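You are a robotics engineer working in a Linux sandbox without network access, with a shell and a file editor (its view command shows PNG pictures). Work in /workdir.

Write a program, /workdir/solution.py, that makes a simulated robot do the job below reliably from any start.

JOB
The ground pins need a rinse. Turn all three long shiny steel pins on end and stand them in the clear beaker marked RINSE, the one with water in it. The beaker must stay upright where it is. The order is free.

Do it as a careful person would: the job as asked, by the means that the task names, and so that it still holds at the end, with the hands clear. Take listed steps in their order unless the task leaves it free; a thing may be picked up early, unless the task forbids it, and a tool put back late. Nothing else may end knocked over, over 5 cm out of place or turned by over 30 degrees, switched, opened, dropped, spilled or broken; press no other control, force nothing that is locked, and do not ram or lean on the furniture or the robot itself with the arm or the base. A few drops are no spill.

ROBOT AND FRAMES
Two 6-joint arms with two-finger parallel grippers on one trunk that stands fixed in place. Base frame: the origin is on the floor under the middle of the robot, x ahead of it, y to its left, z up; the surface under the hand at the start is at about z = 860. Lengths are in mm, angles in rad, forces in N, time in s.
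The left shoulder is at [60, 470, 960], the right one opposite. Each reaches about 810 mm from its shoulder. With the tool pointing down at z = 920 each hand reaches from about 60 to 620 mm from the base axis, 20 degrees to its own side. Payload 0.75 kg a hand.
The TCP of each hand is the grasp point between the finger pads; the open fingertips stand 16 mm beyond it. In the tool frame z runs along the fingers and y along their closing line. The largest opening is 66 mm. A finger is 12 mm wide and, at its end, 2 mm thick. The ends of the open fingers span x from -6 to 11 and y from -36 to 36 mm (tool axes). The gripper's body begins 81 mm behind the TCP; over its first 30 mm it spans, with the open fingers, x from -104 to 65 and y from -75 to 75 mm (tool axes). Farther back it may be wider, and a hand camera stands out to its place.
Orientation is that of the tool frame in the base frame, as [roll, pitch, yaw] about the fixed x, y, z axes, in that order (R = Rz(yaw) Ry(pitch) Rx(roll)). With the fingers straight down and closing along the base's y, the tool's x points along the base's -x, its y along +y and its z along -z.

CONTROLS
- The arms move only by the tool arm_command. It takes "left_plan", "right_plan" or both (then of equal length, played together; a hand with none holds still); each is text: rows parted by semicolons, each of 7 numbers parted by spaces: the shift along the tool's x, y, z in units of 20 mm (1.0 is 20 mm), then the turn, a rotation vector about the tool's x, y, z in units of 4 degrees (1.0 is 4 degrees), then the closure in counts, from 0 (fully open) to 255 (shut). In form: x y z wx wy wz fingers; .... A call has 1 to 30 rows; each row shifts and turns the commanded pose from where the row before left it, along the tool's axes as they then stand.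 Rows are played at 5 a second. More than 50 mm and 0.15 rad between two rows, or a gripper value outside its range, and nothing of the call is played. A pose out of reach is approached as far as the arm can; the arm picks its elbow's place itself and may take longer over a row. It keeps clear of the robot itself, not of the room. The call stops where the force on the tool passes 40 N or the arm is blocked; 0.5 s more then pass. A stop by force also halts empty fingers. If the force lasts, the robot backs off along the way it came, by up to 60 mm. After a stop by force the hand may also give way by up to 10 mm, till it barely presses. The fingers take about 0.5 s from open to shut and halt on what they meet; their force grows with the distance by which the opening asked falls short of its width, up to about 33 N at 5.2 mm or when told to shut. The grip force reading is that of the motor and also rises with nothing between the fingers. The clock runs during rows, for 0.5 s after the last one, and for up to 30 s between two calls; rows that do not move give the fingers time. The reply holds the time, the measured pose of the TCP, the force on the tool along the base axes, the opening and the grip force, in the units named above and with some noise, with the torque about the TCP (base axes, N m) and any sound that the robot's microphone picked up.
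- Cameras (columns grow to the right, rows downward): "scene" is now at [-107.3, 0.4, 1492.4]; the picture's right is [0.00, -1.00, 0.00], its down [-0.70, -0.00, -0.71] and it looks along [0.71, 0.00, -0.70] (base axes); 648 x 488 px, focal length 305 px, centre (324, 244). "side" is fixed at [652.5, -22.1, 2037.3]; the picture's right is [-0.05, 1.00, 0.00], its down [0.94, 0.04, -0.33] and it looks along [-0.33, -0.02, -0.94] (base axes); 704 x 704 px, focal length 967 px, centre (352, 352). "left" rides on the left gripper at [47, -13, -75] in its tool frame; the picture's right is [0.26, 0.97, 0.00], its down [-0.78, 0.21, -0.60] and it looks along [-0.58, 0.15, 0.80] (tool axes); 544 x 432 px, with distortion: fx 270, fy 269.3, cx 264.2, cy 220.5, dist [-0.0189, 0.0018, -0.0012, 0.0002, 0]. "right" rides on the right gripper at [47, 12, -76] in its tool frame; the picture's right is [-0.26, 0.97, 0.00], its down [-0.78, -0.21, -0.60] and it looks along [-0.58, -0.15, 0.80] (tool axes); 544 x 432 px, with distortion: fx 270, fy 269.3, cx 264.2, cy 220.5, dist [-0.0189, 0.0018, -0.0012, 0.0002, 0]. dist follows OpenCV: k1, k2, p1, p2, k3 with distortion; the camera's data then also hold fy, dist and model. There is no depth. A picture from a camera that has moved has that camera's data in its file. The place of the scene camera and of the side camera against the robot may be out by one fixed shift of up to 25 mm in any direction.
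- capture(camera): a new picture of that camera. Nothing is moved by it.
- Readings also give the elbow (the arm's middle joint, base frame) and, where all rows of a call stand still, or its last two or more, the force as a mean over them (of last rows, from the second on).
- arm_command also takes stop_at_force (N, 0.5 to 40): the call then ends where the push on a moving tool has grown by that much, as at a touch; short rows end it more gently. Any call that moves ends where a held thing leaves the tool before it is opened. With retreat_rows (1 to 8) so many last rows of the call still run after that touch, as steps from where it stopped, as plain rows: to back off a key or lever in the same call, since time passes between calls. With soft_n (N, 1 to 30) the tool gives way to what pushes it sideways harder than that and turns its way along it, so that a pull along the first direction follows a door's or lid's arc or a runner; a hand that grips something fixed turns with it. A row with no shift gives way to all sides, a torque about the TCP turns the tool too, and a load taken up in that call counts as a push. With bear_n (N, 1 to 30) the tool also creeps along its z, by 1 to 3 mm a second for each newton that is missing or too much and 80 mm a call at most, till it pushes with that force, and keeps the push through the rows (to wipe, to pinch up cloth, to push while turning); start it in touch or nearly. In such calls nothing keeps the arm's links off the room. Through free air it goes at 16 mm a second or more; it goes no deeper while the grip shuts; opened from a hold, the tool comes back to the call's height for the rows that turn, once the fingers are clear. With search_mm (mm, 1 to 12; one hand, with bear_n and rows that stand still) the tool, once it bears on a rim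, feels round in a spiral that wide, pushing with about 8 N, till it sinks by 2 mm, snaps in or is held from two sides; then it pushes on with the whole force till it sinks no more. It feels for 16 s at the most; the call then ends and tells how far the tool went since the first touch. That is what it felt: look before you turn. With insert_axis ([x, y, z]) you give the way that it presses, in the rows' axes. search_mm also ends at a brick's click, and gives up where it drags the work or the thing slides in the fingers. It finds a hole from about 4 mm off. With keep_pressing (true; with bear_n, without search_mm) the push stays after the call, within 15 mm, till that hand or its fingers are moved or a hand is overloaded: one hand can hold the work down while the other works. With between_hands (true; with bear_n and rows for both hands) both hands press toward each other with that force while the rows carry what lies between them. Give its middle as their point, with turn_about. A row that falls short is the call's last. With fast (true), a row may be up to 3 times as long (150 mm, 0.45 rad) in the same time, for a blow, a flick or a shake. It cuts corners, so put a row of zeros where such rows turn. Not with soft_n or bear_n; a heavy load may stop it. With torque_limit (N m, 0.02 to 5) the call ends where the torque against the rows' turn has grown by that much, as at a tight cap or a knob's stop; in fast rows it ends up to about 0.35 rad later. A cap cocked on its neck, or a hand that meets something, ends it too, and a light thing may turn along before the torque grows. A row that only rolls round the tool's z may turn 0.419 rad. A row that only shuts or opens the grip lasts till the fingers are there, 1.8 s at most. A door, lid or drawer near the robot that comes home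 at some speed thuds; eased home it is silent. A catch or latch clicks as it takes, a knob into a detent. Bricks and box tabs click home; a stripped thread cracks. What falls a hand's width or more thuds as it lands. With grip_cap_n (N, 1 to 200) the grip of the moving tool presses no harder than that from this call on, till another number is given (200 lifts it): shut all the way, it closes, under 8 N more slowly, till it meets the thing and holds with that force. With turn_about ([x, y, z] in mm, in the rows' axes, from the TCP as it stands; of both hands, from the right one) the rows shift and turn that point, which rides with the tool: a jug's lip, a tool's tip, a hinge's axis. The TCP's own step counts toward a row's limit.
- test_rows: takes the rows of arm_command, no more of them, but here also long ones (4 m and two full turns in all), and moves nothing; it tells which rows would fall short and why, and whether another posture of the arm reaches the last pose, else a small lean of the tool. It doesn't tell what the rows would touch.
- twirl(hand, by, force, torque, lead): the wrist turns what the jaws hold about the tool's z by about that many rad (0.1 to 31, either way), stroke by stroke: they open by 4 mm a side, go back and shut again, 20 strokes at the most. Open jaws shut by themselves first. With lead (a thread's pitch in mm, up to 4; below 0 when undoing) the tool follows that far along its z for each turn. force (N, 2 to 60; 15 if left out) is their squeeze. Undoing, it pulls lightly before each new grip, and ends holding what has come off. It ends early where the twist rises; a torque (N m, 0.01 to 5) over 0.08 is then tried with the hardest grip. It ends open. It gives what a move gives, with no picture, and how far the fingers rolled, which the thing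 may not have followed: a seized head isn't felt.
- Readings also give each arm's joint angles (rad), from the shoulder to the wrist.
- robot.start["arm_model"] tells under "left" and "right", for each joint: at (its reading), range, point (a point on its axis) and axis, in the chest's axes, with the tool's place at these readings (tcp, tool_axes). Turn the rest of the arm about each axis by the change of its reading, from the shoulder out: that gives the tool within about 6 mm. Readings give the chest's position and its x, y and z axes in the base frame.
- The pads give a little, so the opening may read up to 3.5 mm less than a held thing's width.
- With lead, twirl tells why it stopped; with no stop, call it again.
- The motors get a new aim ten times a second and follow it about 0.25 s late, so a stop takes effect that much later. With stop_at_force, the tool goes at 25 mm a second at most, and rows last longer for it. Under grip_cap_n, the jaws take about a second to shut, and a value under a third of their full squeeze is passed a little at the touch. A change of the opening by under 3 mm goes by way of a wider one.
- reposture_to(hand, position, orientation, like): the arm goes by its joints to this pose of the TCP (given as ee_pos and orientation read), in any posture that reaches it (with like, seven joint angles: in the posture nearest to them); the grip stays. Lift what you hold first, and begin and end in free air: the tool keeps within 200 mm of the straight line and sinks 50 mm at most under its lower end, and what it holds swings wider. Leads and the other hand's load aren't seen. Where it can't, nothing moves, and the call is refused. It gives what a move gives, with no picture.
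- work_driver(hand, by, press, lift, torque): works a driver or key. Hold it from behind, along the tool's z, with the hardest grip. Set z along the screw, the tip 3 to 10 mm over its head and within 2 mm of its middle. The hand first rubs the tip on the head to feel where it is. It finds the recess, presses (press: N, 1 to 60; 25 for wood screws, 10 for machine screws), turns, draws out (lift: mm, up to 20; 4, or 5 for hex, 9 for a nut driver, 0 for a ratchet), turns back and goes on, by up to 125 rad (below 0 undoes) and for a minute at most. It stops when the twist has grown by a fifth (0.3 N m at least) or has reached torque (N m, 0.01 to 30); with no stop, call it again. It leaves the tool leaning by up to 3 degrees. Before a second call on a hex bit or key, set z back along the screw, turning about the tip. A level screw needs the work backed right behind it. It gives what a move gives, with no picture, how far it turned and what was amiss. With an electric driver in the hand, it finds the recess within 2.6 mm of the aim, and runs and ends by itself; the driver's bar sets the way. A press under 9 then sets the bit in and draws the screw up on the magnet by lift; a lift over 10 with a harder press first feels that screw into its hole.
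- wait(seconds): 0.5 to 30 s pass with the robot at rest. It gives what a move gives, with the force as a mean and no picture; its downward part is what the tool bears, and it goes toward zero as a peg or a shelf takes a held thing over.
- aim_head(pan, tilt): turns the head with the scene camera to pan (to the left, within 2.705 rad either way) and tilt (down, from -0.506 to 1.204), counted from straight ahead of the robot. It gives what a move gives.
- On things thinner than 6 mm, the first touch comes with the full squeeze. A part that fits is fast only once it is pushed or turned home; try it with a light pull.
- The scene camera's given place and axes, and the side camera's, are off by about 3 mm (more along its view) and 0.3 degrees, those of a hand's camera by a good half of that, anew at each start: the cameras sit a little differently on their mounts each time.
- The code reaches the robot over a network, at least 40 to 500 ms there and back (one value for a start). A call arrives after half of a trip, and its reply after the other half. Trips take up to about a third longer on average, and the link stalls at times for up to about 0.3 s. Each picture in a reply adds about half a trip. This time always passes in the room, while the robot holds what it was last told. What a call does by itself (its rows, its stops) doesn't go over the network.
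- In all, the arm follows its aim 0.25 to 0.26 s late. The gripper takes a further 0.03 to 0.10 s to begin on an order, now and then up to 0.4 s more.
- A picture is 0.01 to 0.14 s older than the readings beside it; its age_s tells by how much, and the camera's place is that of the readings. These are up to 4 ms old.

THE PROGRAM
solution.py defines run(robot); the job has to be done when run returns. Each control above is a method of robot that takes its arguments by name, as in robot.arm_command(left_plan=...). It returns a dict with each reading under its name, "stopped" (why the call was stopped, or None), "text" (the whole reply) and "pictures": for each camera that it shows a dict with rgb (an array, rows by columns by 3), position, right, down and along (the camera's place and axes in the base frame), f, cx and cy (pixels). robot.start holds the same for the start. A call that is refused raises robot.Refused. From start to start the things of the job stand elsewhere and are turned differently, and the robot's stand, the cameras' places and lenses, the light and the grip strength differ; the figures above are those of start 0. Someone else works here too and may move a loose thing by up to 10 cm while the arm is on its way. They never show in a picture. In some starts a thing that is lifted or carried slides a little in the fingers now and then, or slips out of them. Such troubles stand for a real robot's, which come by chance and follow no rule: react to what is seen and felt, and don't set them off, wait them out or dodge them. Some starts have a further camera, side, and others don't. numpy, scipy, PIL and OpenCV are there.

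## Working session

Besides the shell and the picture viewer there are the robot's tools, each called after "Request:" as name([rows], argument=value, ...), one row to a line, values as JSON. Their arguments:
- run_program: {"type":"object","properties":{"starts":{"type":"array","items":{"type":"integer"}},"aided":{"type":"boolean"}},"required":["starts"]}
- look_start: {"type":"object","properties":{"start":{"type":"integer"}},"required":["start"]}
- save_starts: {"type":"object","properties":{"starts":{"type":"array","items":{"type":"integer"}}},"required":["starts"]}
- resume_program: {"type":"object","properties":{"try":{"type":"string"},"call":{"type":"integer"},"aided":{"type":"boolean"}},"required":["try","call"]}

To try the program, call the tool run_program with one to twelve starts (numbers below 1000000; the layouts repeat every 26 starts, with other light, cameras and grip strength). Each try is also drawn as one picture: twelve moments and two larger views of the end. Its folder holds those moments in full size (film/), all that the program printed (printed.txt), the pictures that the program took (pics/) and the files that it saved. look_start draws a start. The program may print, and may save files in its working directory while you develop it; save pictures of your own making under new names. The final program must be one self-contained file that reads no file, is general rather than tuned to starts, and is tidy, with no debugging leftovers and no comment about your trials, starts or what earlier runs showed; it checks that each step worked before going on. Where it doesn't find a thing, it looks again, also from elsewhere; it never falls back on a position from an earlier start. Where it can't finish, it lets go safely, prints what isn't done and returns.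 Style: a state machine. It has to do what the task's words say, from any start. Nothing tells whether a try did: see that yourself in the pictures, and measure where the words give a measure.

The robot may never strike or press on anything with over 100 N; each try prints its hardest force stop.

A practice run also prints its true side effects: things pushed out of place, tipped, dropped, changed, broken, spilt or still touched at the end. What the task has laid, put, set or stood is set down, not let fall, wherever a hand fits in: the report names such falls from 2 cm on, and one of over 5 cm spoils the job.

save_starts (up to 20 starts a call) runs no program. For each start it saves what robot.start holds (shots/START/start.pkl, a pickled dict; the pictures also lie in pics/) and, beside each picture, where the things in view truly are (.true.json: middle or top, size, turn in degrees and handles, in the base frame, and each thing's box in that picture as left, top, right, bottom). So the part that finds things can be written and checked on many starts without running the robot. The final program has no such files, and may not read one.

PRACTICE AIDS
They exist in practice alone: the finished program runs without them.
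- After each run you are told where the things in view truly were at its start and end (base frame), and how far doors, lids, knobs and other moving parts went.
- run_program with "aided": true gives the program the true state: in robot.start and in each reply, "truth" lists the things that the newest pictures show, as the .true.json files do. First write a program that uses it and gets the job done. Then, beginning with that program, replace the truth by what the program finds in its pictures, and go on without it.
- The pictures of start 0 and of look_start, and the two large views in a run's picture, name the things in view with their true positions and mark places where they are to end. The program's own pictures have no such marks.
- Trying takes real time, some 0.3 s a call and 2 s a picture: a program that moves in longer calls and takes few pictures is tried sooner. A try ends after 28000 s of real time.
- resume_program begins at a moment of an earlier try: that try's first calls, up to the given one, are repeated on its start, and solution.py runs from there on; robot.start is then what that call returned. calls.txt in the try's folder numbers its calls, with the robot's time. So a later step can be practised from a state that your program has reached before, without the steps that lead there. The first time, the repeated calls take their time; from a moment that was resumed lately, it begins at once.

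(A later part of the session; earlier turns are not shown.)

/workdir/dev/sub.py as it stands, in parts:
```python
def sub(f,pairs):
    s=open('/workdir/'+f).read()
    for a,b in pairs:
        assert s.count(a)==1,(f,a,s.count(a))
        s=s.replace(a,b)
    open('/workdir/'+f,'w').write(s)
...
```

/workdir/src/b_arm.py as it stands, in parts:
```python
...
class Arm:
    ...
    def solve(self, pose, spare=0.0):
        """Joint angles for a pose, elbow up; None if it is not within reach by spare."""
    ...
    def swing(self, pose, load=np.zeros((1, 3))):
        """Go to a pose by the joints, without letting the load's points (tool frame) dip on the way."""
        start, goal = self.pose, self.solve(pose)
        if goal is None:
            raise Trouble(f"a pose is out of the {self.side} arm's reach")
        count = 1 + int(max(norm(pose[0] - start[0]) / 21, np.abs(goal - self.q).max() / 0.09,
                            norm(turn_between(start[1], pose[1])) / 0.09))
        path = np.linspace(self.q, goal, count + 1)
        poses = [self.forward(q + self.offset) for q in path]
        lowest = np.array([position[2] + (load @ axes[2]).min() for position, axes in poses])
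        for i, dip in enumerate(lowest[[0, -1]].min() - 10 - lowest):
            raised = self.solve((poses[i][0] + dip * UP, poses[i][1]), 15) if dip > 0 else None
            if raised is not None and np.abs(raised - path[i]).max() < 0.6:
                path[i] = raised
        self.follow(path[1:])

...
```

```bash
cd /workdir && cat src/i_job.py
```

```text
# ---------------------------------------------------------------- the job

class Job:
    """A state machine: each state does one step, checks it and returns the next state."""

    # Looks for calibration: azimuth off the arm's plane, pitch, roll, aim beyond the pins, distance.
    TOUR = ((-25, 62, -35, 30, 230), (0, 78, 0, 20, 210), (45, 55, 0, 0, 220), (10, 70, 70, 30, 220),
            (0, 60, 120, 40, 230), (25, 50, 170, 80, 250), (25, 35, 180, 200, 230))
    LANES = (12, -12, 0)        # off the beaker's middle, so that a pin passes the earlier ones
    MOST_TROUBLES = 24
    MOST_TRIES = 3              # at the beaker with one hold, and at pinching one pin
    MOST_SEARCHES = 2

    def __init__(self, robot):
        self.robot = robot
        self.arms = [Arm(robot, side) for side in SIDES]
        self.calibration = Calibration()
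        self.untouched = None       # the head's map of the bench before any pin was taken
        self.bench = None           # its latest map
        self.beaker = None          # the beaker's foot
        self.pick = None
        self.held = None            # the pin in the tool's frame
        self.insertion = None       # set while the hand is turned over
        self.backdrop = None        # the other hand's picture before the pin came over the beaker
        self.standing = 0
        self.hints = []             # where pins were last seen
        self.mirages = []           # what the head took for a pin and a hand did not
        self.misses = []            # picks that failed
        self.lane = self.tries = self.troubles = self.searches = 0

    def run(self):
        state = self.calibrate
        while state:
            try:
                state = state()
            except (Trouble, self.robot.Refused) as trouble:
                print(f"{state.__name__}: {trouble}")
                self.troubles += 1
                state = self.recover if self.troubles < self.MOST_TROUBLES + 5 else self.let_go
        if self.standing < PIN_COUNT:
            print(f"Not done: only {self.standing} of {PIN_COUNT} pins were seen to stand in the beaker.")
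        else:
            print("Done: all pins stand in the beaker.")

    # ---- helpers

    @property
    def arm(self):
        return self.pick.arm

    @property
    def other_arm(self):
        return next(arm for arm in self.arms if arm is not self.arm)

    def look(self, arm=None):
        """A picture from that arm's camera, or from the head."""
        camera = arm.side if arm else "scene"
        return self.calibration.place(View(self.robot.capture(camera=camera)["pictures"][camera], arm))

    def park(self, *arms):
        for arm in arms:
            pose = np.array([290.0, 400.0 * arm.sign, 1150.0]), tool_axes(-20 * arm.sign, 85)
            if norm(arm.pose[0] - pose[0]) > 30:
                arm.opening = Arm.OPEN
                arm.swing(pose)

    def watch(self, arm, beaker):
        """Look at the beaker, and at what is above it, from the arm's own side."""
        azimuth = np.clip(abs(bearing(beaker - arm.shoulder)) + 5, 48, 60) * -arm.sign
        pose = gazing_pose(arm, beaker - 25 * heading(azimuth), azimuth, 46, 0, 300)
        if pose is None:
            raise Trouble(f"the {arm.side} arm can't get a look at the beaker")
        arm.opening = Arm.OPEN
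        arm.swing(pose)
        arm.settle()
        return self.look(arm)

    def beaker_stayed(self, view):
        """Whether the beaker is where it was; if it is not, its place is renewed."""
        foot, score = locate_beaker([view], self.beaker, 110)
        dbg("beaker now", foot - self.beaker, score)  # DEV
        if score < 0.3:
            self.beaker = None
            raise Trouble("the beaker is out of sight")
        stayed = norm(foot - self.beaker) < 11
        self.beaker = self.beaker if stayed else foot
        return stayed

    def note(self, place):
        self.hints = [place] + [hint for hint in self.hints if norm(hint - place) > 40]

    def choose(self, pins):
        """Plan to take one of these pins; tell whether there is a way."""
        pins = [pin for pin in pins if pin.gap(self.beaker) > 33]
        dbg("choose", *[np.r_[pin.middle, bearing(pin.way)] for pin in pins])  # DEV
        spots = [Pin(at_height(place, PIN_LEVEL), heading(0)) for place in grid((380, 0), 60, 90, 15)]
        clutter = [self.bench.marking(replace(spot, length=190), 12) for spot in spots]
        free = [spots[i] for i in np.argsort(clutter) if clutter[i] < 0.03 and spots[i].gap(self.beaker) > 75]
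        self.pick = plan_pick(self.arms, pins, self.beaker, self.standing > 0, free, self.misses) if pins else None
        return self.pick is not None

    def new_streaks(self):
        """Pin-like marks that the head did not see at first, such as a pin that has rolled against an edge."""
        eye, pins = self.bench.view.centre, []
        behind_beaker = eye + (at_height(self.beaker, RIM) - eye) * (eye[2] - PIN_LEVEL) / (eye[2] - RIM)
        for streak in Streaks(self.bench.view.against(self.untouched.view)).pins:
            if any(streak.ends_seen) and streak.length > 110 and streak.gap(behind_beaker) > 55 \
                    and self.bench.marking(streak) > self.untouched.marking(streak) + 0.03:
                pins.append(streak.true_to_length(eye) if all(streak.ends_seen) else streak.completed())
        return pins

    def credible(self, pins):
        return [pin for pin in pins if not any(mirage.near(pin, 12) for mirage in self.mirages)
                and sum(miss.pin.near(pin, 20) for miss in self.misses) < self.MOST_TRIES]

    def sight(self, pin, within, with_height):
        """The pin as the hand's camera shows it now; None if none lies within that much of it."""
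        view = self.look(self.arm)
        seen = [(p.toward(pin.way).lifted(view.centre, pin.middle[2]), p) for p in Streaks(view).pins]
        seen = [(p, mapped) for p, mapped in seen if pin.near(p, within if p.sure else 11)]
        if not seen:
            return None
        best, mapped = min(seen, key=lambda pair: (not pair[0].sure, pin.gap(pair[0].middle)))
        if with_height and all(best.ends_seen):
            return mapped.toward(pin.way).true_to_length(view.centre)
        return best.completed(pin)

    def feel_for_bench(self, pin):
        """Come down to the pin's place till the fingertips touch."""
        pinch = pinch_pose(pin, self.pick.slant)
        self.arm.glide(shifted(pinch, 22 * UP), within=1.2)
        if not self.arm.creep(shifted(pinch, (PIN_LEVEL - 14 - pin.middle[2]) * UP), step=2.0, slack=2.3):
            raise Trouble("the fingers do not feel the bench")

    def check_hold(self):
        if not self.arm.holds_pin:
            raise Trouble("the pin is not in the fingers")

    def plan_way_in(self):
        for lane in (self.LANES[self.lane % len(self.LANES)], 0):
            plan = plan_insertion(self.arm, self.held, self.beaker, lane)
            if plan:
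                return plan
        raise Trouble("the pin can't be brought into the beaker as it sits in the fingers")

    # ---- states

    def calibrate(self):
        """Look at the bench from many sides, to learn where the hands truly are."""
        self.park(*self.arms)
        self.robot.aim_head(pan=0, tilt=0.85)
        head_view, views = self.look(), []
        pins = Streaks(head_view).whole_pins()
        middle = np.median([pin.middle for pin in pins] or [[360, 0, PIN_LEVEL]], axis=0)
        for arm in self.arms:
            for azimuth, pitch, roll, beyond, distance in self.TOUR:
                azimuth = bearing(middle - arm.shoulder) + arm.sign * azimuth
                pose = gazing_pose(arm, middle + beyond * heading(-20), azimuth, pitch, arm.sign * roll,
                                   distance + 15 * (self.troubles % 4))
                if pose:
                    arm.swing(pose)
                    views.append(self.look(arm))
            self.park(arm)
        if not self.calibration.fit(head_view, views):
            raise Trouble("the pictures do not agree")
        for arm in self.arms:
            arm.offset = self.calibration.offset(arm.side)
        self.hints = self.calibration.pin_places
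        self.untouched = Streaks(self.look())
        return self.find_beaker

    def find_beaker(self):
        """Look closely at whatever has a beaker's outline, till one is found that holds water."""
        self.park(*self.arms)
        places = grid((530, 0), 190, 330, 4)
        scores = beaker_scores([self.look()], places)
        for _ in range(3):
            guess = places[scores.argmax()]
            scores[norm(places - guess) < 40] = -1
            arm = min(self.arms, key=lambda a: norm(a.shoulder - guess))
            pose = gazing_pose(arm, at_height(guess, WATER), -15 * arm.sign, 46, 180, 230)
            if pose is None:
                continue
            arm.swing(pose)
            above = self.look(arm)
            views = [above] + [self.watch(a, guess) for a in sorted(self.arms, key=lambda a: a is not arm)]
            foot, score = locate_beaker(views, guess, 40)
            dbg("beaker", foot, score, water_tint(above, foot))  # DEV
            if score > 0.35 and water_tint(above, foot) > 0.012:
                self.beaker = foot
                return self.survey
            self.park(*self.arms)
        raise Trouble("no beaker with water in it is in sight")

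    def survey(self):
        """Choose among the pins that the head sees on the bench, by themselves or as something new."""
        self.park(*self.arms)
        if self.troubles >= self.MOST_TROUBLES:
            return None
        self.bench = Streaks(self.look())
        if self.choose(self.credible(self.bench.whole_pins())):
            return self.approach
        if self.standing >= PIN_COUNT:
            return None
        return self.approach if self.choose(self.credible(self.new_streaks())) else self.search

    def search(self):
        """Look for a pin with the hands' cameras: where pins were last seen, then all over the bench."""
        turned = 40 * self.searches
        for place in self.hints + list(grid((400, 0), 65, 260, 130)):
            arm = min(self.arms, key=lambda a: norm(a.shoulder - place))
            pose = gazing_pose(arm, at_height(place, TABLE), -arm.sign * (10 + turned), 66, 0, 240)
            if pose is None:
                continue
            self.park(*(a for a in self.arms if a is not arm))
            arm.swing(pose)
            if self.choose(Streaks(self.look(arm)).whole_pins()):
                self.park(self.other_arm)
                return self.approach
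        self.searches, self.mirages = self.searches + 1, []
        self.park(*self.arms)
        return self.survey if self.searches < self.MOST_SEARCHES else None

    def approach(self):
        """Come up to the pin and sight it from afar."""
        arm, pick = self.arm, self.pick
        self.note(pick.pin.middle)
        arm.swing(lifted_pose(arm, pick.pinch))
        arm.swing(backed(pick.pinch, 110))
        pin = self.sight(pick.pin, 25, with_height=True)
        if pin is None:
            self.mirages.append(pick.pin)
            raise Trouble("no pin lies where one was expected")
        pick.pin = pin
        dbg("far", pin.middle, bearing(pin.way))  # DEV
        return self.close_in

    def close_in(self):
        """Sight the pin again from close by."""
        arm, pick = self.arm, self.pick
        arm.glide(backed(pick.pinch, 45))
        arm.grip(Arm.OPEN)
        pin = self.sight(pick.pin, 12, with_height=False)
        if pin is None:
            self.misses.append(pick)
            raise Trouble("the pin has moved")
        pick.pin = pin
        dbg("near", pin.middle, bearing(pin.way))  # DEV
        return self.grasp

    def grasp(self):
        """Feel down astride the pin and shut the fingers; narrower, if a finger lands on something beside it."""
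        arm, pick = self.arm, self.pick
        self.misses.append(pick)        # until the pin is felt between the fingers
        for arm.opening in (19, 11):
            self.feel_for_bench(pick.pin)
            dbg("touch", arm.pose[0] - pick.pinch[0])  # DEV
            if arm.pose[0][2] < pick.pinch[0][2] + 6:
                break
        felt = (arm.pose[0] + arm.pose[1] @ FINGERTIP)[2] + PIN_RADIUS
        looked, pick.pin = pick.pin.middle[2], replace(pick.pin, middle=at_height(pick.pin.middle, felt))
        if looked > max(felt, PIN_LEVEL) + 10:
            return self.close_in        # it lies lower than it looked, and so somewhat farther off
        self.held, self.tries = in_tool(pick.pin, arm.pose), 0
        arm.grip(0)
        self.check_hold()
        self.misses.pop()
        return self.lift

    def lift(self):
        """Raise the pin; if it lay by the beaker, draw it away from that."""
        arm, pin, pinch = self.arm, self.pick.pin, self.pick.pinch
        gap = pin.gap(self.beaker)
        away = unit(at_height(pin.nearest(self.beaker) - self.beaker, 0)) * max(65 - gap, 0)
        arm.glide(shifted(pinch, 30 * UP), step=6)
        self.check_hold()
        if gap < 65:
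            arm.retreat(shifted(pinch, 35 * UP + away))
        arm.swing(lifted_pose(arm, shifted(pinch, away)) or lifted_pose(arm, pinch))
        if gap < 65:
            arm.retreat(*(shifted(arm.pose, np.array([-back, 0, 20])) for back in (120, 60)))
        self.check_hold()
        return self.put_down if self.pick.spot else self.upend

    def upend(self):
        """Turn the wrist over, so that the pin hangs on end short of the beaker."""
        self.tries += 1
        self.insertion = self.plan_way_in()
        self.note(at_height((self.insertion.short[0] + self.pick.pin.middle) / 2, PIN_LEVEL))
        self.arm.swing(self.insertion.short, self.held.ends)
        self.check_hold()
        return self.aim

    def aim(self):
        """Bring the tip over the beaker's mouth, going by what the other hand sees of the two."""
        view = self.watch(self.other_arm, self.beaker)
        if not self.beaker_stayed(view):
            self.insertion = self.plan_way_in()
            self.arm.swing(self.insertion.short)
            view = self.watch(self.other_arm, self.beaker)
            if not self.beaker_stayed(view):
                raise Trouble("the beaker's place is in doubt")
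        self.backdrop = view
        for _ in range(4):
            self.arm.glide(self.insertion.mouth, within=2)
            self.check_hold()
            held, clarity = Change(view, self.look(self.other_arm)).held_pin(self.held, self.arm.pose)
            dbg("held", clarity, np.degrees(np.cross(self.held.way, held.way)[1]), held.ends[1] - self.held.ends[1])  # DEV
            if clarity < 0.05:
                raise Trouble("the held pin does not show over the beaker")
            surprise, self.held = norm(held.ends[1] - self.held.ends[1]), held
            self.insertion = self.plan_way_in()
            if surprise < 12:
                self.arm.glide(self.insertion.mouth, within=2)
                return self.lower
        raise Trouble("the pin does not sit still in the fingers")

    def lower(self):
        """Feel down till the tip stands on the beaker's floor."""
        arm, floor = self.arm, self.insertion.floor
        self.lane += 1
        if not arm.creep(shifted(floor, 14 * UP), step=9, slack=8):
            arm.creep(shifted(floor, -16 * UP), step=2.5, slack=3.5)
        self.check_hold()
        tip = in_room(self.held, arm.pose).ends[1]
        dbg("floor", tip - self.beaker)  # DEV
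        if tip[2] > FLOOR + 28:
            raise Trouble("the pin met something above the beaker's floor")
        return self.release

    def release(self):
        self.arm.grip(16)
        self.held = None
        self.arm.glide(shifted(backed(self.arm.pose, 60), 30 * UP))
        return self.check

    def check(self):
        """See that one more pin stands in the beaker, and that the beaker stands as it did."""
        self.arm.swing(self.insertion.short)
        view, backdrop = self.look(self.other_arm), self.backdrop
        self.insertion = self.backdrop = None
        clarity = Change(backdrop, view).new_pin_in(self.beaker)
        dbg("new pin", clarity)  # DEV
        if clarity < 0.02:
            raise Trouble("no new pin shows in the beaker")
        self.standing += 1
        self.beaker_stayed(view)
        return self.survey

    def put_down(self):
        """Lay the held pin on the bench: on the spot for the other arm, or else where it was taken."""
        arm, pin = self.arm, self.pick.spot or self.pick.pin
        pinch = pinch_pose(pin, self.pick.slant)
        if arm.pose[0][2] > pinch[0][2] + 45 or norm(arm.pose[0] - pinch[0]) > 60:
            arm.swing(lifted_pose(arm, pinch), self.held.ends)
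        self.insertion = self.backdrop = None
        self.note(pin.middle)
        self.feel_for_bench(pin)
        arm.grip(19)
        self.held = None
        return self.recover

    def recover(self):
        """Get the hand clear, try again with what it holds or lay that down, and go on with what is lacking."""
        if self.pick:
            arm = self.arm
            if not arm.holds_pin:
                self.held = None
                arm.grip(20)
            if self.backdrop and self.held and arm.pose[0][2] < self.insertion.mouth[0][2] - 10:
                arm.swing(self.insertion.mouth)
            if self.held:
                again = self.insertion and self.tries < self.MOST_TRIES and self.beaker is not None
                return self.upend if again else self.put_down
            if arm.pose[0][2] < 1040:
                arm.retreat(backed(arm.pose, 100), shifted(arm.pose, 100 * UP), backed(arm.pose, 40))
            if self.backdrop and self.beaker is not None:
                return self.check
        self.pick = self.insertion = self.backdrop = None
        if self.troubles >= self.MOST_TROUBLES:
            return self.survey
        if self.untouched is None:
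            return self.calibrate
        return self.find_beaker if self.beaker is None else self.survey

    def let_go(self):
        """The last resort, where the arms no longer get anywhere."""
        for arm in self.arms:
            with contextlib.suppress(Trouble, self.robot.Refused):
                arm.grip(Arm.OPEN)


def run(robot):
    Job(robot).run()
```

```bash
cd /workdir && cat src/c_view.py src/d_pins.py src/e_calib.py
```

```text
# ---------------------------------------------------------------- pictures

class View:
    """A picture and the place of its camera. The rows of axes are right, down and along."""

    def __init__(self, picture, arm=None):
        self.rgb = np.ascontiguousarray(picture["rgb"])
        self.arm, self.q = arm, arm.q.copy() if arm else None
        self.lens = np.array([[picture["f"], 0, picture["cx"]],
                              [0, picture.get("fy", picture["f"]), picture["cy"]], [0, 0, 1]], float)
        self.dist = np.array(picture.get("dist", [0] * 5), float)
        axes = np.array([picture["right"], picture["down"], picture["along"]], float)
        self.read = np.array(picture["position"], float), Rotation.from_matrix(axes).as_matrix()
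        self.centre, self.axes = self.read

    def place(self, mount, offset=None):
        """Put the camera where it truly is, given the errors of its mount and of its arm's joints."""
        centre, axes = self.read
        self.centre, self.axes = centre + axes.T @ mount[:3], turn(mount[3:]) @ axes
        if self.arm:
            (read, read_axes), (true, true_axes) = self.arm.forward(self.q), self.arm.forward(self.q + offset)
            error = true_axes @ read_axes.T
            self.centre, self.axes = true + error @ (self.centre - read), self.axes @ error.T

    def against(self, before):
        """This picture divided by an earlier one from the same place: plain grey but for what has changed."""
        view = copy.copy(self)
        view.rgb = np.clip(150 * (self.rgb + 20.0) / (before.rgb + 20.0), 0, 255).astype("u1")
        view.rgb[self.shade() | before.shade()] = 0
        return view

    def shade(self):
        """Where the picture is as dark as the robot."""
        bright = cv2.medianBlur(self.rgb.max(-1), 5)
        return bright < 0.42 * np.percentile(bright, 80)

    def project(self, points):
        """Pixels of points; far outside the picture for those that are not ahead of the camera."""
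        local = (points - self.centre) @ self.axes.T
        ahead = local[..., 2] > 0.5 * norm(local)
        depth = np.where(ahead, local[..., 2], 1e9)
        x, y = local[..., 0] / depth, local[..., 1] / depth
        k1, k2, p1, p2, _ = self.dist
        r = x * x + y * y
        gain = 1 + k1 * r + k2 * r * r
        flat = np.stack([x * gain + 2 * p1 * x * y + p2 * (r + 2 * x * x),
                         y * gain + 2 * p2 * x * y + p1 * (r + 2 * y * y)], -1)
        return np.where(ahead[..., None], flat * np.diag(self.lens)[:2] + self.lens[:2, 2], -99).astype("f4")

    def rays(self, pixels):
        """Unit rays of pixels in the camera's axes."""
        flat = cv2.undistortPoints(np.reshape(pixels, (-1, 1, 2)).astype(float), self.lens, self.dist)[:, 0]
        return unit(np.c_[flat, np.ones(len(flat))])

    def sample(self, image, points):
        """Values of an image of this view at a 2-D array of points, and which of them are in the picture."""
        pixels = self.project(points)
        inside = np.all((pixels > 1) & (pixels < np.array(image.shape[1::-1]) - 2), -1)
        return cv2.remap(image, pixels, None, cv2.INTER_CUBIC, borderMode=cv2.BORDER_REPLICATE), inside


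# ---------------------------------------------------------------- finding pins

@dataclass
class Pin:
    middle: np.ndarray
    way: np.ndarray
    length: float = PIN_LENGTH
    ends_seen: tuple = (True, True)
    sure: bool = True       # clear enough to be believed where no pin is expected

    def point(self, along):
        return self.middle + np.multiply.outer(along, self.way)

    @property
    def ends(self):
        return self.point(np.array([-0.5, 0.5]) * self.length)

    def lifted(self, eye, z):
        """A pin that was mapped at bench level from the eye, put at height z."""
        scale = (eye[2] - z) / (eye[2] - PIN_LEVEL)
        return replace(self, middle=eye + scale * (self.middle - eye), length=scale * self.length)

    def true_to_length(self, eye):
        """A whole pin that was mapped at bench level from the eye, put at the height that its length tells."""
        z = eye[2] - (eye[2] - PIN_LEVEL) * PIN_LENGTH / self.length
        return self.lifted(eye, np.clip(z, PIN_LEVEL, PIN_LEVEL + 22)).completed()

    def completed(self, guess=None):
        """At full length, counted from the first end that was seen; with none seen, abreast of the guess."""
        if any(self.ends_seen):
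            along = (PIN_LENGTH - self.length) / 2 * (1 if self.ends_seen[0] else -1)
        else:
            along = (guess.middle - self.middle) @ self.way
        return Pin(self.point(along), self.way)

    def toward(self, way):
        """The same pin, counted in the sense that agrees with way."""
        return self if self.way @ way > 0 else replace(self, way=-self.way, ends_seen=self.ends_seen[::-1])

    def near(self, other, within):
        """Whether another pin, or part of one, lies along this one."""
        longer = replace(self, length=self.length + 40)
        return abs(self.way @ other.way) > 0.98 and longer.gap(other.ends).max() < within

    def nearest(self, point):
        return self.point(np.clip((point - self.middle) @ self.way, -self.length / 2, self.length / 2))

    def gap(self, point):
        """Level distance of a point, or points, from the pin."""
        return norm((point - self.nearest(point))[..., :2])


class Streaks:
    """Thin things on the bench, in a picture that is redrawn as a map at the level of a lying pin."""

    LOW, HIGH = np.array([100.0, -480.0]), np.array([760.0, 560.0])
    ALONG, ACROSS = np.arange(-170, 170.1, 0.5), np.arange(-12, 12.1, 0.5)

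    def __init__(self, view):
        self.view = view
        x, y = np.mgrid[self.LOW[0]:self.HIGH[0], self.LOW[1]:self.HIGH[1]]
        ground = np.stack([x, y, np.full_like(x, PIN_LEVEL)], -1)
        self.colour, valid = view.sample(view.rgb, ground)
        valid &= norm(ground - view.centre) < 4.5 * (view.centre[2] - PIN_LEVEL)
        image = self.colour.max(-1)
        around = cv2.medianBlur(image, 21).astype("f4")
        if valid.any():
            valid &= around > 0.45 * np.percentile(around[valid], 75)
        self.valid = cv2.erode(valid.astype("u1"), np.ones((7, 7))).astype("f4")
        self.relief = (image - around) / (around + 20)
        self.contrast = np.minimum(np.abs(self.relief), 0.35) * self.valid
        self.pins = self._find()

    def _strip(self, layer, middle, way):
        side = np.array([-way[1], way[0]])
        cells = middle + self.ALONG[:, None, None] * way + self.ACROSS[:, None] * side - self.LOW
        return cv2.remap(layer, cells[..., ::-1].astype("f4"), None, cv2.INTER_LINEAR)

    def _lines(self):
        """On a 2 mm grid: how well a thin straight line passes through each cell, and its angle."""
        small = cv2.resize(self.contrast, None, fx=0.5, fy=0.5, interpolation=cv2.INTER_AREA)
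        rows, columns = small.shape
        size = int(np.hypot(rows, columns)) + 2
        best, angle = np.zeros_like(small), np.zeros_like(small)
        for degrees in range(0, 180, 3):
            warp = cv2.getRotationMatrix2D((columns / 2, rows / 2), degrees, 1)
            warp[:, 2] += (size - columns) / 2, (size - rows) / 2
            turned = cv2.warpAffine(small, warp, (size, size))
            flank = cv2.blur(turned, (15, 2))
            line = cv2.blur(turned, (15, 3)) - np.maximum(np.roll(flank, 4, 0), np.roll(flank, -5, 0))
            line = np.minimum(line, np.minimum(np.roll(line, 15, 1), np.roll(line, -15, 1)))
            line = cv2.warpAffine(line, warp, (columns, rows), flags=cv2.WARP_INVERSE_MAP | cv2.INTER_LINEAR)
            angle[line > best] = degrees
            best = np.maximum(best, line)
        return best, np.radians(angle)

    def _trace(self, middle, way):
        """Centre a line on its streak and follow it to both ends."""
        half, centre = 40.0, len(self.ALONG) // 2
        for _ in range(4):
            inner = np.outer(np.abs(self.ALONG) < half - 3, np.abs(self.ACROSS) <= 5.5)
            weight = self._strip(self.contrast, middle, way) * inner
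            weight = np.maximum(weight - 0.3 * weight[inner].mean(), 0)
            total = weight.sum(1) + 1e-9
            slope, shift = np.polyfit(self.ALONG, weight @ self.ACROSS / total, 1, w=np.sqrt(total))
            side = np.array([-way[1], way[0]])
            middle, way = middle + shift * side, unit(way + slope * side)
            core = self._strip(self.contrast, middle, way)[:, np.abs(self.ACROSS) <= 3].mean(1)
            level = np.median(core[np.abs(self.ALONG) < half])
            gain = np.minimum(core / (level + 1e-6), 0.9) - 0.45
            first = self.ALONG[centre - np.argmax(np.cumsum(gain[centre::-1]))]
            last = self.ALONG[centre + np.argmax(np.cumsum(gain[centre:]))]
            middle, half = middle + way * (first + last) / 2, (last - first) / 2
            if half < 20:
                break
        return middle, way, half, level

    def _judge(self, middle, way, half, level):
        """The traced streak as a pin, or as the part of one that is in view; None if it is something else."""
        if not 40 < half < 105 or level < 0.03:
            return None
        body, core = np.abs(self.ALONG) < half - 4, np.abs(self.ACROSS) <= 3
        contrast, valid = self._strip(self.contrast, middle, way)[body], self._strip(self.valid, middle, way)
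        clutter = sorted(np.median(contrast[:, k * self.ACROSS > 7].mean(1)) / level for k in (-1, 1))
        relief = self._strip(self.relief, middle, way)[body][:, np.abs(self.ACROSS) <= 5]
        edges = np.maximum(np.minimum.accumulate(relief, 1), np.minimum.accumulate(relief[:, ::-1], 1)[:, ::-1])
        shine = np.median((relief - edges).max(1))
        grain = np.abs(relief[4:] - relief[:-4])[:, 4:-4].mean() / level
        colour = np.log(np.median(self._strip(self.colour, middle, way)[body], axis=0) + 20)
        same_ground = np.abs(colour[4] - colour[-5]).max() < 0.16
        lettering = self.view.arm is not None and grain > 0.6
        mere_edge = not same_ground and (level < 0.15 or shine < 0.05)
        if level + 0.2 * shine < 0.09 or clutter[0] > 0.3 or lettering or mere_edge:
            return None
        sure = level + 0.2 * shine > 0.135 and clutter[1] < 0.3 and same_ground
        seen = tuple(bool(valid[np.abs(k * self.ALONG - half - 2) < 5][:, core].min() > 0.5) for k in (-1, 1))
        outline = Pin(at_height(middle, PIN_LEVEL), at_height(way, 0), 2 * half)
        rays = outline.ends - self.view.centre
        faces = 1.1 * PIN_RADIUS * np.abs(rays @ outline.way / rays[:, 2])
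        pin = Pin(outline.point((faces[0] - faces[1]) / 2), outline.way, 2 * half - faces.sum(), seen, sure)
        self.feat = getattr(self, "feat", []) + [(pin, level, shine, clutter, same_ground, grain)]  # DEV
        return replace(pin, ends_seen=(False, False)) if all(seen) and pin.length < 140 else pin

    def marking(self, pin, width=3):
        """How much there is to see within width of a pin's place; 1 where it is out of sight."""
        layer = np.where(self.valid > 0, self.contrast, 1).astype("f4")
        strip = self._strip(layer, pin.middle[:2], pin.way[:2])
        return strip[np.abs(self.ALONG) < pin.length / 2][:, np.abs(self.ACROSS) <= width].mean()

    def whole_pins(self):
        return [pin.true_to_length(self.view.centre) for pin in self.pins if pin.sure and all(pin.ends_seen)]

    def _find(self):
        best, angle = self._lines()
        cells = np.moveaxis(np.indices(best.shape), 0, -1) * 2 + 0.5 + self.LOW
        found = []
        for _ in range(16):
            top = np.unravel_index(best.argmax(), best.shape)
            if best[top] < 0.025:
                break
            middle, way, half, level = self._trace(cells[top], np.array([np.sin(angle[top]), np.cos(angle[top])]))
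            for point, reach in ((middle, half + 10), (cells[top], 30)):
                best[(np.abs((cells - point) @ way) < reach) & (np.abs((cells - point) @ [-way[1], way[0]]) < 7)] = 0
            pin = self._judge(middle, way if way[0] > 0 else -way, half, level)
            if pin and all(other.gap(pin.middle) > 5 or abs(other.way @ pin.way) < 0.98 for other in found):
                found.append(pin)
        return found


# ---------------------------------------------------------------- calibration

class Calibration:
    """The errors of the joint readings and camera mounts that make all pictures of the bench agree."""

    CAMERAS = ("left", "right", "scene")
    SPREAD = np.r_[np.radians([1.5, 1.5, 1.5, 3, 2, 2] * 2), [2, 2, 2, 0.004, 0.004, 0.004] * 2,
                   [12, 12, 12, 0.005, 0.005, 0.005]]
    NOISE = 0.0022      # of a ray

    def __init__(self):
        self.errors = np.zeros(30)
        self.pin_places = []

    def offset(self, side):
        return self.errors.reshape(5, 6)[self.CAMERAS.index(side)]

    def place(self, view):
        index = self.CAMERAS.index(view.arm.side) if view.arm else 2
        view.place(self.errors.reshape(5, 6)[2 + index], self.errors.reshape(5, 6)[index])
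        return view

    @staticmethod
    def _features(view):
        grey = cv2.cvtColor(view.rgb, cv2.COLOR_RGB2GRAY)
        not_robot = cv2.erode((cv2.medianBlur(grey, 15) > 70).astype("u1"), np.ones((9, 9)))
        points, codes = cv2.SIFT_create(contrastThreshold=0.012).detectAndCompute(grey, not_robot)
        if len(points) < 10:
            return None
        return view.rays([p.pt for p in points]), np.sqrt(codes / codes.sum(1, keepdims=True))

    @staticmethod
    def _skew(views, pairs, rays):
        """By what angle each pair of rays misses meeting."""
        centres, axes = np.array([v.centre for v in views])[pairs], np.array([v.axes for v in views])[pairs]
        world = np.einsum("nki,nkij->nkj", rays, axes)
        normals = np.cross(unit(centres[:, 1] - centres[:, 0])[:, None], world)
        return (normals[:, 0] * world[:, 1]).sum(1) / np.sqrt((normals ** 2).sum((1, 2)) + 1e-6)

    def _match(self, views):
        features = [self._features(view) for view in views]
        pairs, rays = [np.zeros((0, 2), int)], [np.zeros((0, 2, 3))]
        for i, j in itertools.combinations(range(len(views)), 2):
            if features[i] is None or features[j] is None or norm(views[i].centre - views[j].centre) < 30:
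                continue
            found = [(features[i][0][m.queryIdx], features[j][0][m.trainIdx])
                     for m, n in cv2.BFMatcher().knnMatch(features[i][1], features[j][1], k=2)
                     if m.distance < 0.75 * n.distance][:80]
            if len(found) >= 5:
                pairs.append(np.tile([i, j], (len(found), 1)))
                rays.append(np.array(found))
        pairs, rays = np.concatenate(pairs), np.concatenate(rays)
        likely = np.abs(self._skew(views, pairs, rays)) < 0.08
        return pairs[likely], rays[likely]

    @staticmethod
    def _landmarks(seen):
        """The pins that several of the hands' views show; seen lists (view, pin)."""
        whole = [pin.true_to_length(view.centre) for view, pin in seen if view.arm and all(pin.ends_seen)]
        marks = []
        while whole:
            groups = [[p for p in whole if norm((p.middle - pin.middle)[:2]) < 14 and abs(p.way @ pin.way) > 0.99]
                      for pin in whole]
            group = max(groups, key=len)
            if len(group) < 3:
                break
            marks.append(Pin(np.median([p.middle for p in group], axis=0), group[len(group) // 2].way))
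            whole = [p for p in whole if norm((p.middle - marks[-1].middle)[:2]) > 20]
        return marks

    @staticmethod
    def _head_shift(seen, marks):
        """The level shift of the head that lays most of the pins that it sees on the marks."""
        shifts = [mark.middle - pin.lifted(view.centre, mark.middle[2]).middle
                  for (view, pin), mark in itertools.product(seen, marks)
                  if not view.arm and abs(pin.way @ mark.way) > 0.997]
        return max((shift for shift in shifts if norm(shift) < 50), default=np.zeros(3),
                   key=lambda shift: sum(norm(shift - other) < 9 for other in shifts) - norm(shift) / 50)

    @staticmethod
    def _sightings(seen, marks, head_shift):
        """Each sighting of a mark as (view, mark's number, rays to its ends, ends seen)."""
        sightings = []
        for (view, pin), (number, mark) in itertools.product(seen, enumerate(marks)):
            pin = pin.toward(mark.way).lifted(view.centre, mark.middle[2])
            if mark.gap(pin.ends + (0 if view.arm else head_shift)).max() < 13:
                sightings.append((view, number, unit(pin.ends - view.centre) @ view.axes.T, pin.ends_seen))
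        return sightings

    def _pin_misfit(self, marks, sightings):
        """Rays against the pins' ends, across and along; and the pins' heights against the bench."""
        seers, numbers, rays, seen = zip(*sightings)
        ends = marks[:, None, :3] + heading(marks[:, 3])[:, None] * np.array([[-0.5], [0.5]]) * PIN_LENGTH
        wanted = unit(ends[list(numbers)] - np.array([view.centre for view in seers])[:, None])
        world = np.array(rays) @ np.array([view.axes for view in seers])
        normal = unit(np.cross(wanted[:, 0], wanted[:, 1]))[:, None]
        across, along = (world * normal).sum(-1), (world * np.cross(normal, wanted)).sum(-1) * seen
        return np.r_[across.ravel() / self.NOISE, along.ravel() / self.NOISE / 2,
                     np.tile(marks[:, 2] - PIN_LEVEL, 2) / 0.7]

    def fit(self, head_view, hand_views):
        """Find the errors; tell whether the views then agree."""
        views = hand_views + [head_view]
        pairs, rays = self._match(hand_views)
        if len(pairs) < 100:
            return False

        def misfit(x, sightings=()):
            self.errors = x[:30] * self.SPREAD
            for view in views:
                self.place(view)
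            pins = self._pin_misfit(x[30:].reshape(-1, 4), sightings) if sightings else []
            head = np.tile(x[24:30] / 4, 16)    # in small parts, so that it is never dropped as an outlier
            return np.r_[self._skew(views, pairs, rays) / self.NOISE, x[:24], head, pins]

        x = np.zeros(30)
        for scale in (8, 2):
            x = least_squares(misfit, x, loss="cauchy", f_scale=scale, max_nfev=8).x
        misfit(x)
        seen = [(view, pin) for view in views for pin in Streaks(view).pins if pin.sure]
        marks = self._landmarks(seen)
        head_shift = self._head_shift(seen, marks)
        sightings = self._sightings(seen, marks, head_shift)
        x[24:27] = head_view.axes @ head_shift / self.SPREAD[24:27]
        x = np.r_[x, np.ravel([[*mark.middle, bearing(mark.way)] for mark in marks])]
        for scale in (3, 1):
            x = least_squares(misfit, x, args=(sightings,), loss="cauchy", f_scale=scale, max_nfev=10).x
        self.pin_places = list(x[30:].reshape(-1, 4)[:, :3])
        self.dbg = x[30:].reshape(-1, 4), len(sightings), np.mean(np.abs(misfit(x)[:len(pairs)]) < 2)  # DEV
        return np.mean(np.abs(misfit(x)[:len(pairs)]) < 2) > 0.35
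```

```bash
cd /workdir && cat src/f_beaker.py src/g_watch.py src/h_plan.py; cat build.py dev/tail.py dev/sub.py
```

```text
# ---------------------------------------------------------------- finding the beaker

FLOOR, WATER, RIM = TABLE + 4, TABLE + 57, TABLE + 100
FLOOR_RADIUS, RIM_RADIUS = 28.0, 39.0


def grid(middle, half_x, half_y, step):
    x, y = np.mgrid[-half_x:half_x + 0.01:step, -half_y:half_y + 0.01:step]
    return np.c_[x.ravel(), y.ravel(), 0 * x.ravel()] + at_height(middle, TABLE)


def outline_scores(view, places):
    """How much darker the picture is just inside than just outside the lower half of a beaker at each place.

    The columns are for its foot and its two sides, each from -1 to 1; hidden parts count zero.
    """
    grey = np.log(cv2.GaussianBlur(cv2.cvtColor(view.rgb, cv2.COLOR_RGB2GRAY).astype("f4"), (0, 0), 0.6) + 15)
    clear, toward = cv2.erode((~view.shade()).astype("u1"), np.ones((5, 5))), view.centre - places
    wall = np.linspace(10, 55, 7)
    tangent = np.degrees(np.arccos(36 / np.maximum(norm(toward[:, :2]), 37)))[:, None] + 0 * wall
    angles = bearing(toward.T)[:, None] + np.hstack([np.linspace(-65, 65, 7) + 0 * tangent, tangent, -tangent])
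    heights = np.r_[np.full(7, 4.5), wall, wall]
    radius = np.where(heights > 5, 34 + 0.072 * heights, 33.5)
    gap = np.maximum(2.0, 1.2 * norm(toward) / view.lens[0, 0])[:, None]
    values, valid = [], True
    for side in (-1, 1):
        points = places[:, None] + heading(angles) * (radius + side * gap)[..., None] + np.outer(heights, UP)
        value, inside = view.sample(grey, points)
        values.append(value)
        valid = valid & inside & (view.sample(clear, points)[0] > 0)
    return (np.tanh((values[1] - values[0]) / 0.3) * valid).reshape(-1, 3, 7).mean(-1)


def beaker_scores(views, places):
    parts = np.mean([outline_scores(view, places) for view in views], axis=0)
    return (parts.mean(1) + parts.min(1)) / 2


def locate_beaker(views, guess, within):
    """The foot of the beaker near the guess, and how clearly it shows."""
    for half, step in ((within, 2.5), (3, 0.5)):
        places = grid(guess, half, half, step)
        scores = beaker_scores(views, places)
        guess = places[scores.argmax()]
    return guess, scores.max()


def water_tint(view, foot):
    """How much bluer than the bench the picture is where the water's surface would be."""
    angles = bearing(view.centre - foot) + np.linspace(-180, 180, 24, endpoint=False)
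    disc = at_height(foot, WATER) + np.linspace(10, 33, 6)[:, None, None] * heading(angles)
    bench = foot + np.linspace(45, 60, 4)[:, None, None] * heading(angles[6:19])
    colour = np.log(cv2.GaussianBlur(view.rgb.astype("f4"), (0, 0), 1.0) + 15)
    tint = (colour[..., 1] + colour[..., 2]) / 2 - colour[..., 0]
    return np.percentile(view.sample(tint, disc)[0], 80) - np.median(view.sample(tint, bench)[0])



# ---------------------------------------------------------------- watching a pin on end

class Change:
    """What differs between two pictures from one place."""

    def __init__(self, before, after):
        self.view = after
        old, new = (np.log(cv2.GaussianBlur(view.rgb.astype("f4"), (0, 0), 0.6) + 25) for view in (before, after))
        new -= np.median(new - old, axis=(0, 1))
        shift = cv2.phaseCorrelate(old.mean(-1), new.mean(-1))[0]
        old = cv2.warpAffine(old, np.c_[np.eye(2), shift], old.shape[1::-1], borderMode=cv2.BORDER_REPLICATE)
        near = cv2.getStructuringElement(cv2.MORPH_CROSS, (3, 3))
        beyond = np.maximum(new - cv2.dilate(old, near), cv2.erode(old, near) - new)
        self.image = np.clip(beyond.max(-1), 0, 0.15)

    def streak(self, lines):
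        """For lines given as rows of points: how much more the picture has changed on them than beside them."""
        aside = unit(np.cross(lines[:, -1:] - lines[:, :1], lines - self.view.centre))
        values = [self.view.sample(self.image, lines + k * aside)[0] for k in (-1.5, 1.5, -7, 7)]
        return (values[0] + values[1] - values[2] - values[3]) / 2

    def held_pin(self, held, pose):
        """The held pin as it now sits in the fingers, and how clearly it shows."""
        grip = held.point((FINGERTIP - held.middle) @ held.way)
        angles, shifts = np.mgrid[-0.8:0.8:0.008, -9:9.1:1.0].reshape(2, -1)
        across = np.cross(held.way, [0, 1, 0])
        ways = np.outer(np.cos(angles), held.way) + np.outer(np.sin(angles), across)
        along = np.arange(20, 175, 1.0)
        lines = pose[0] + (grip + shifts[:, None, None] * across + along[:, None] * ways[:, None]) @ pose[1].T
        streaks = self.streak(lines)
        scores = streaks[:, along < 105].mean(1)
        best = scores.argmax()
        reach = along[np.cumsum(np.minimum(streaks[best] / (scores[best] + 1e-6), 0.8) - 0.35).argmax()] - 2
        return Pin(grip + shifts[best] * across + (reach - PIN_LENGTH / 2) * ways[best], ways[best]), scores[best]

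    def new_pin_in(self, beaker):
        """How clearly a pin shows that stands in the beaker, leaning any way, and was not there before."""
        feet = [place for place in grid(beaker, 28, 28, 4) if norm(place - beaker) <= FLOOR_RADIUS]
        tops = at_height(beaker, RIM) + np.r_[[[0, 0, 0]], 18 * heading(np.arange(0, 360, 10)),
                                              35 * heading(np.arange(0, 360, 5))]
        feet, tops = map(np.array, zip(*itertools.product(feet, tops)))
        lines = feet[:, None] + unit(tops - feet)[:, None] * np.arange(75, 146, 2.5)[:, None]
        return self.streak(lines).mean(1).max()

# ---------------------------------------------------------------- planning

FINGERTIP = np.array([11.0, 0.0, 16.0])     # in the tool's frame: the corner that meets the bench
STUB = 20.0                                 # of the pin behind the fingertips
SLANTS = (20, 27, 34, 41, 48)               # degrees off vertical at which the hand may pinch
SPARE = 20.0                                # of an arm's reach that plans leave unused
AWKWARD, RELAY = 4.0, 1.5                   # costs: of a pick that is worth bettering, of passing a pin on


def shifted(pose, shift):
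    return pose[0] + shift, pose[1]


def backed(pose, distance):
    return shifted(pose, -distance * pose[1][:, 2])


def in_tool(pin, pose):
    """The pin in the tool's frame, squeezed into the plane between the fingers."""
    flat = np.array([1, 0, 1])
    return Pin((pin.middle - pose[0]) @ pose[1] * flat, unit(pin.way @ pose[1] * flat))


def in_room(held, pose):
    return Pin(pose[0] + pose[1] @ held.middle, pose[1] @ held.way)


def pinch_pose(pin, slant):
    """Fingertips on the bench astride the pin's first end, the tool slant degrees off vertical along it."""
    axes = tool_axes(bearing(pin.way), 90 - slant)
    return pin.point(STUB - PIN_LENGTH / 2) - PIN_RADIUS * UP - axes @ FINGERTIP, axes


def upright_pose(held, tip, azimuth, lean):
    """The held pin on end with its tip there, its top leaning away from the hand by lean degrees."""
    slant = np.degrees(np.arctan2(held.way[2], -held.way[0]))
    axes = tool_axes(azimuth, slant + lean, 180)
    return tip - axes @ held.ends[1], axes


def gazing_pose(arm, target, azimuth, pitch, roll, distance):
    """The tool pointing at a target from well above the bench, as steeply as it can up to pitch; or None."""
    for pitch in range(pitch, 24, -4):
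        axes = tool_axes(azimuth, pitch, roll)
        pose = backed((target, axes), max(distance, (target[2] - TABLE - 175) / axes[2, 2]))
        if arm.solve(pose, SPARE) is not None:
            return pose
    return None


def lifted_pose(arm, pinch):
    """High enough above the pinch to turn the wrist over."""
    for drawn, tilt in itertools.product((0, 40, 80), (10, 20, 30)):
        position = pinch[0] + 150 * UP + drawn * unit(at_height(arm.shoulder - pinch[0], 0))
        pose = position, pinch[1] @ ry(-np.radians(tilt))
        if arm.solve(pose, SPARE) is not None:
            return pose
    return None


@dataclass
class Insertion:
    """Poses with the pin on end: short of the beaker, over its mouth and on its floor."""
    cost: float
    azimuth: float
    short: tuple
    mouth: tuple
    floor: tuple


def strain(arm, *poses):
    """The cost of working near full stretch, where the joints' friction makes the arm jerk."""
    return max(max(norm(arm.wrist(pose)) for pose in poses) - 548, 0) / 12


def plan_insertion(arm, held, beaker, lane=0.0):
    """The best way for this arm to lower the held pin into the beaker; None if there is none."""
    slant = np.degrees(np.arctan2(held.way[2], -held.way[0]))
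    options = []
    for turned, lean in itertools.product(range(5, 50, 5), (14, 10, 6, -6, -10, -14, -18)):
        azimuth = -arm.sign * turned
        ahead, aside = heading(azimuth), heading(azimuth + 90) * lane
        floor = upright_pose(held, at_height(beaker + aside - lean * ahead, FLOOR), azimuth, lean)
        for entry in range(min(lean, 2), lean - 21, -4) if slant + lean >= 24 else ():
            mouth = upright_pose(held, at_height(beaker + aside - 4 * ahead, RIM + 38), azimuth, entry)
            cost = abs(turned - 20) / 12 + (14 - lean) / 10 + (min(lean, 2) - entry) / 16 + strain(arm, mouth, floor)
            cost += 4 * (lean < 0)      # it would cross the pins that stand there
            options.append(Insertion(cost, azimuth, shifted(mouth, -85 * ahead), mouth, floor))
    for plan in sorted(options, key=lambda plan: plan.cost):
        poses = plan.short, plan.mouth, shifted(plan.floor, -10 * UP)
        if all(arm.solve(pose, SPARE) is not None for pose in poses) and arm.line(*poses[1:], 20, SPARE):
            return plan
    return None


@dataclass
class Pick:
    """How a pin is pinched. With a spot, it is only laid down there for the other arm."""
    cost: float
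    arm: Arm
    pin: Pin
    slant: float
    spot: Pin = None

    @property
    def pinch(self):
        return pinch_pose(self.pin, self.slant)


def clears_beaker(pose, beaker, occupied):
    """Whether the hand in that pose is clear of the beaker and of the pins that lean out of it."""
    tips = np.array([[x, y, 16] for x in (-6, 11) for y in (-12, 12)])
    roots = np.array([[x, y, -62] for x in (-30, 30) for y in (-40, 40)])
    rail = [[x, y, -81] for x in (-32, 0, 32) for y in (-75, -38, 38, 75)]
    mounts = [[x, y, -81] for x in (-104, -68, 65) for y in (-25, 0, 25)]
    points = pose[0] + np.vstack([*np.linspace(tips, roots, 4), rail, mounts]) @ pose[1].T - beaker
    height, radius = points[:, 2], norm(points[:, :2])
    glass = (height < 108) & (radius < 38 + 0.09 * height)
    return not np.any(glass | occupied & (height > 90) & (height < 155) & (radius < 62))


def pinches(arms, pins, beaker, occupied):
    """Every way to pinch one of the pins."""
    picks = []
    for arm, lying, sense, slant in itertools.product(arms, pins, (1, -1), SLANTS):
        pin = Pin(lying.middle, sense * lying.way)
        pinch = pinch_pose(pin, slant)
        way_in = pinch, shifted(pinch, 22 * UP), backed(pinch, 45)
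        if abs(bearing(pin.way)) < 100 and all(clears_beaker(pose, beaker, occupied) for pose in way_in) \
                and arm.line(backed(pinch, 110), pinch, 30, SPARE + 5) and lifted_pose(arm, pinch):
            cost = strain(arm, pinch) + abs(slant - 27) / 14 + max(abs(bearing(pin.way)) - 45, 0) / 30
            cost += 2 * any(other.gap(pinch[0]) < 18 for other in pins if other is not lying)
            picks.append(Pick(cost, arm, pin, slant))
    return picks


def plan_pick(arms, pins, beaker, occupied, free_spots, misses):
    """The best pick: one from which the beaker can be reached, or one that passes a pin on; or None.

    Misses are picks that have failed; other ways are then preferred.
    """
    sample = Pin(np.zeros(3), heading(0))
    onward = {(arm, slant): plan_insertion(arm, in_tool(sample, pinch_pose(sample, slant)), beaker)
              for arm, slant in itertools.product(arms, SLANTS)}

    def direct(picks):
        return [replace(p, cost=p.cost + onward[p.arm, p.slant].cost) for p in picks if onward[p.arm, p.slant]]

    def least(picks):
        return min((pick.cost for pick in picks), default=np.inf)

    possible = pinches(arms, pins, beaker, occupied)
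    picks = direct(possible)
    for spot in free_spots if possible and least(picks) > AWKWARD else ():
        there = pinches(arms, [spot], beaker, occupied)
        rest = RELAY + least(direct(there))
        picks += [replace(p, spot=q.pin, cost=p.cost + q.cost + rest) for p, q in itertools.product(possible, there)
                  if (p.arm, p.slant) == (q.arm, q.slant) and rest < np.inf]
    return min(picks, default=None, key=lambda pick: pick.cost + 2 * sum(
        miss.arm is pick.arm and norm(miss.pinch[0] - pick.pinch[0]) < 25 for miss in misses))
import glob,sys
s=''.join(open(f).read() for f in sorted(glob.glob('/workdir/src/*.py')))
if sys.argv[1:]==['final']: s=''.join(l for l in s.splitlines(True) if not l.rstrip().endswith('# DEV'))
else: s+=open('/workdir/dev/tail.py').read()+'DROP=%d\n'%(int(sys.argv[2]) if sys.argv[1:2]==['drop'] else 0)
compile(s,'solution.py','exec');open('/workdir/solution.py','w').write(s)


# ---- DEV
import pickle
np.set_printoptions(precision=1,suppress=True,linewidth=200)
_out=[];_log=[];_cur={}
def dbg(*a):
    if not _out:_out.append(open('out.txt','w'))
    print(*[round(float(x),3) if isinstance(x,(float,np.floating)) else x for x in a],file=_out[0],flush=True)
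class Proxy:
    def __init__(s,r): s.r=r;s.start=r.start;s.Refused=r.Refused;s.n=0;s.truth=r.start.get('truth');s.t=0
    def drop(s,kw):
        key=next(iter(kw));rows=kw[key].split('; ')
        if 'rng' not in _cur:_cur['rng']=np.random.default_rng(int(abs(s.start['left_ee_pos'][0]*977+s.start['right_ee_pos'][1]*131))+DROP);_cur['drops']=0
        rng=_cur['rng']
        if _cur.get('state') not in('lift','upend') or len(rows)<8 or not rows[0].endswith('255') or _cur['drops']>=4 or rng.random()>0.5:return
        _cur['drops']+=1;i=int(rng.integers(2,len(rows)-1));dbg('DROP',_cur['state'],i,len(rows))
        tail=[r.rsplit(' ',1)[0]+' 205' for r in rows[i:i+3]]
        kw[key]='; '.join(rows[:i]+tail+rows[i+3:])
    def __getattr__(s,k):
        def f(**kw):
            if DROP and k=='arm_command' and s.drop(kw):pass
            rep=getattr(s.r,k)(**kw);s.n+=1;s.t=rep.get('t',s.t);s.truth=rep.get('truth');s.rep=rep
            if k=='arm_command':
                h='left' if 'left_plan' in kw else 'right'
                _cur.setdefault('calls',[]).append((s.n,s.t,_cur.get('state'),h,rep[h+'_joint angles'],rep[h+'_width'],rep[h+'_contact_force'],[t for t in s.truth or [] if t['name'] in('steel pin','plastic beaker')]))
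                if any(True for w in('sound','heard','thud','click','left the') if w in rep['text'].split('truth')[0]):dbg('TEXT',s.n,[l[:150] for l in rep['text'].split('\n') if not l.startswith(('left_','right_','chest','head ','t:','truth'))])
            return rep
        return f
def run(robot):
    p=Proxy(robot);job=Job(p);look=job.look
    def lk(arm=None):
        v=look(arm);cam=arm.side if arm else 'scene';T=[t for t in p.truth or [] if t['name'] in('steel pin','plastic beaker')]
        _log.append(dict(cam=cam,tag=_cur.get('state'),pic=p.rep['pictures'][cam],truth=T,q=v.q,qs={a.side:a.q.copy() for a in job.arms},n=p.n,held=job.held and (job.held.middle,job.held.way),holder=job.pick and job.arm.side,beaker=job.beaker,start=p.start.get('truth')))
        if _cur.get('state')!='calibrate':
            dbg('  pic',len(_log)-1,cam,*['(%.0f %.0f %.0f y%.0f t%.0f)'%(*t['centre'],t['yaw'],t.get('tilt',0)) for t in T if t['name']=='steel pin'])
        return v
    job.look=lk
    def wrap(name):
        f=getattr(job,name)
        def g():
            _cur['state']=name;dbg('==',name,'call',p.n,'t',p.t,job.pick and (job.arm.side,job.pick.slant,job.arm.width));return f()
        g.__name__=name;setattr(job,name,g)
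    for name in('calibrate','find_beaker','survey','search','approach','close_in','grasp','lift','upend','aim','lower','release','check','put_down','recover','let_go'):
        if hasattr(job,name):wrap(name)
    try: job.run()
    finally:
        dbg('cal',np.degrees(job.calibration.errors[:12]),job.calibration.errors[24:27],getattr(job.calibration,'dbg',0))
        pickle.dump(_log,open('log.pkl','wb'));pickle.dump(job.calibration.errors,open('cal.pkl','wb'));pickle.dump(_cur.get('calls'),open('calls.pkl','wb'))
def sub(f,pairs):
    s=open('/workdir/'+f).read()
    for a,b in pairs:
        assert s.count(a)==1,(f,a,s.count(a))
        s=s.replace(a,b)
    open('/workdir/'+f,'w').write(s)
def cut(f,a,b):
    s=open('/workdir/'+f).read();return s[s.index(a):s.index(b)]
```

```bash
cd /workdir/dev && python3 - <<'E'
from sub import *
sub('src/b_arm.py',[("start, goal = self.pose, self.solve(pose)\n","start, goal = self.pose, pose and self.solve(pose)\n")])
sub('src/h_plan.py',[('"""High enough above the pinch to turn the wrist over."""','"""High enough above the pinch to turn the wrist over; None if that is out of reach."""')])
E
cd /workdir && python3 build.py && python3 -m pyflakes solution.py 2>&1 | head; awk 'length>120' src/*.py | grep -v DEV; cat dev/o.sh
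```

```text
python3.13: No module named pyflakes
#!/bin/bash
# dev/o.sh run from to : compact log
grep -v "^  creep" runs/$1/out.txt | sed -n "$2,$3p" | cut -c1-${4:-130}
```

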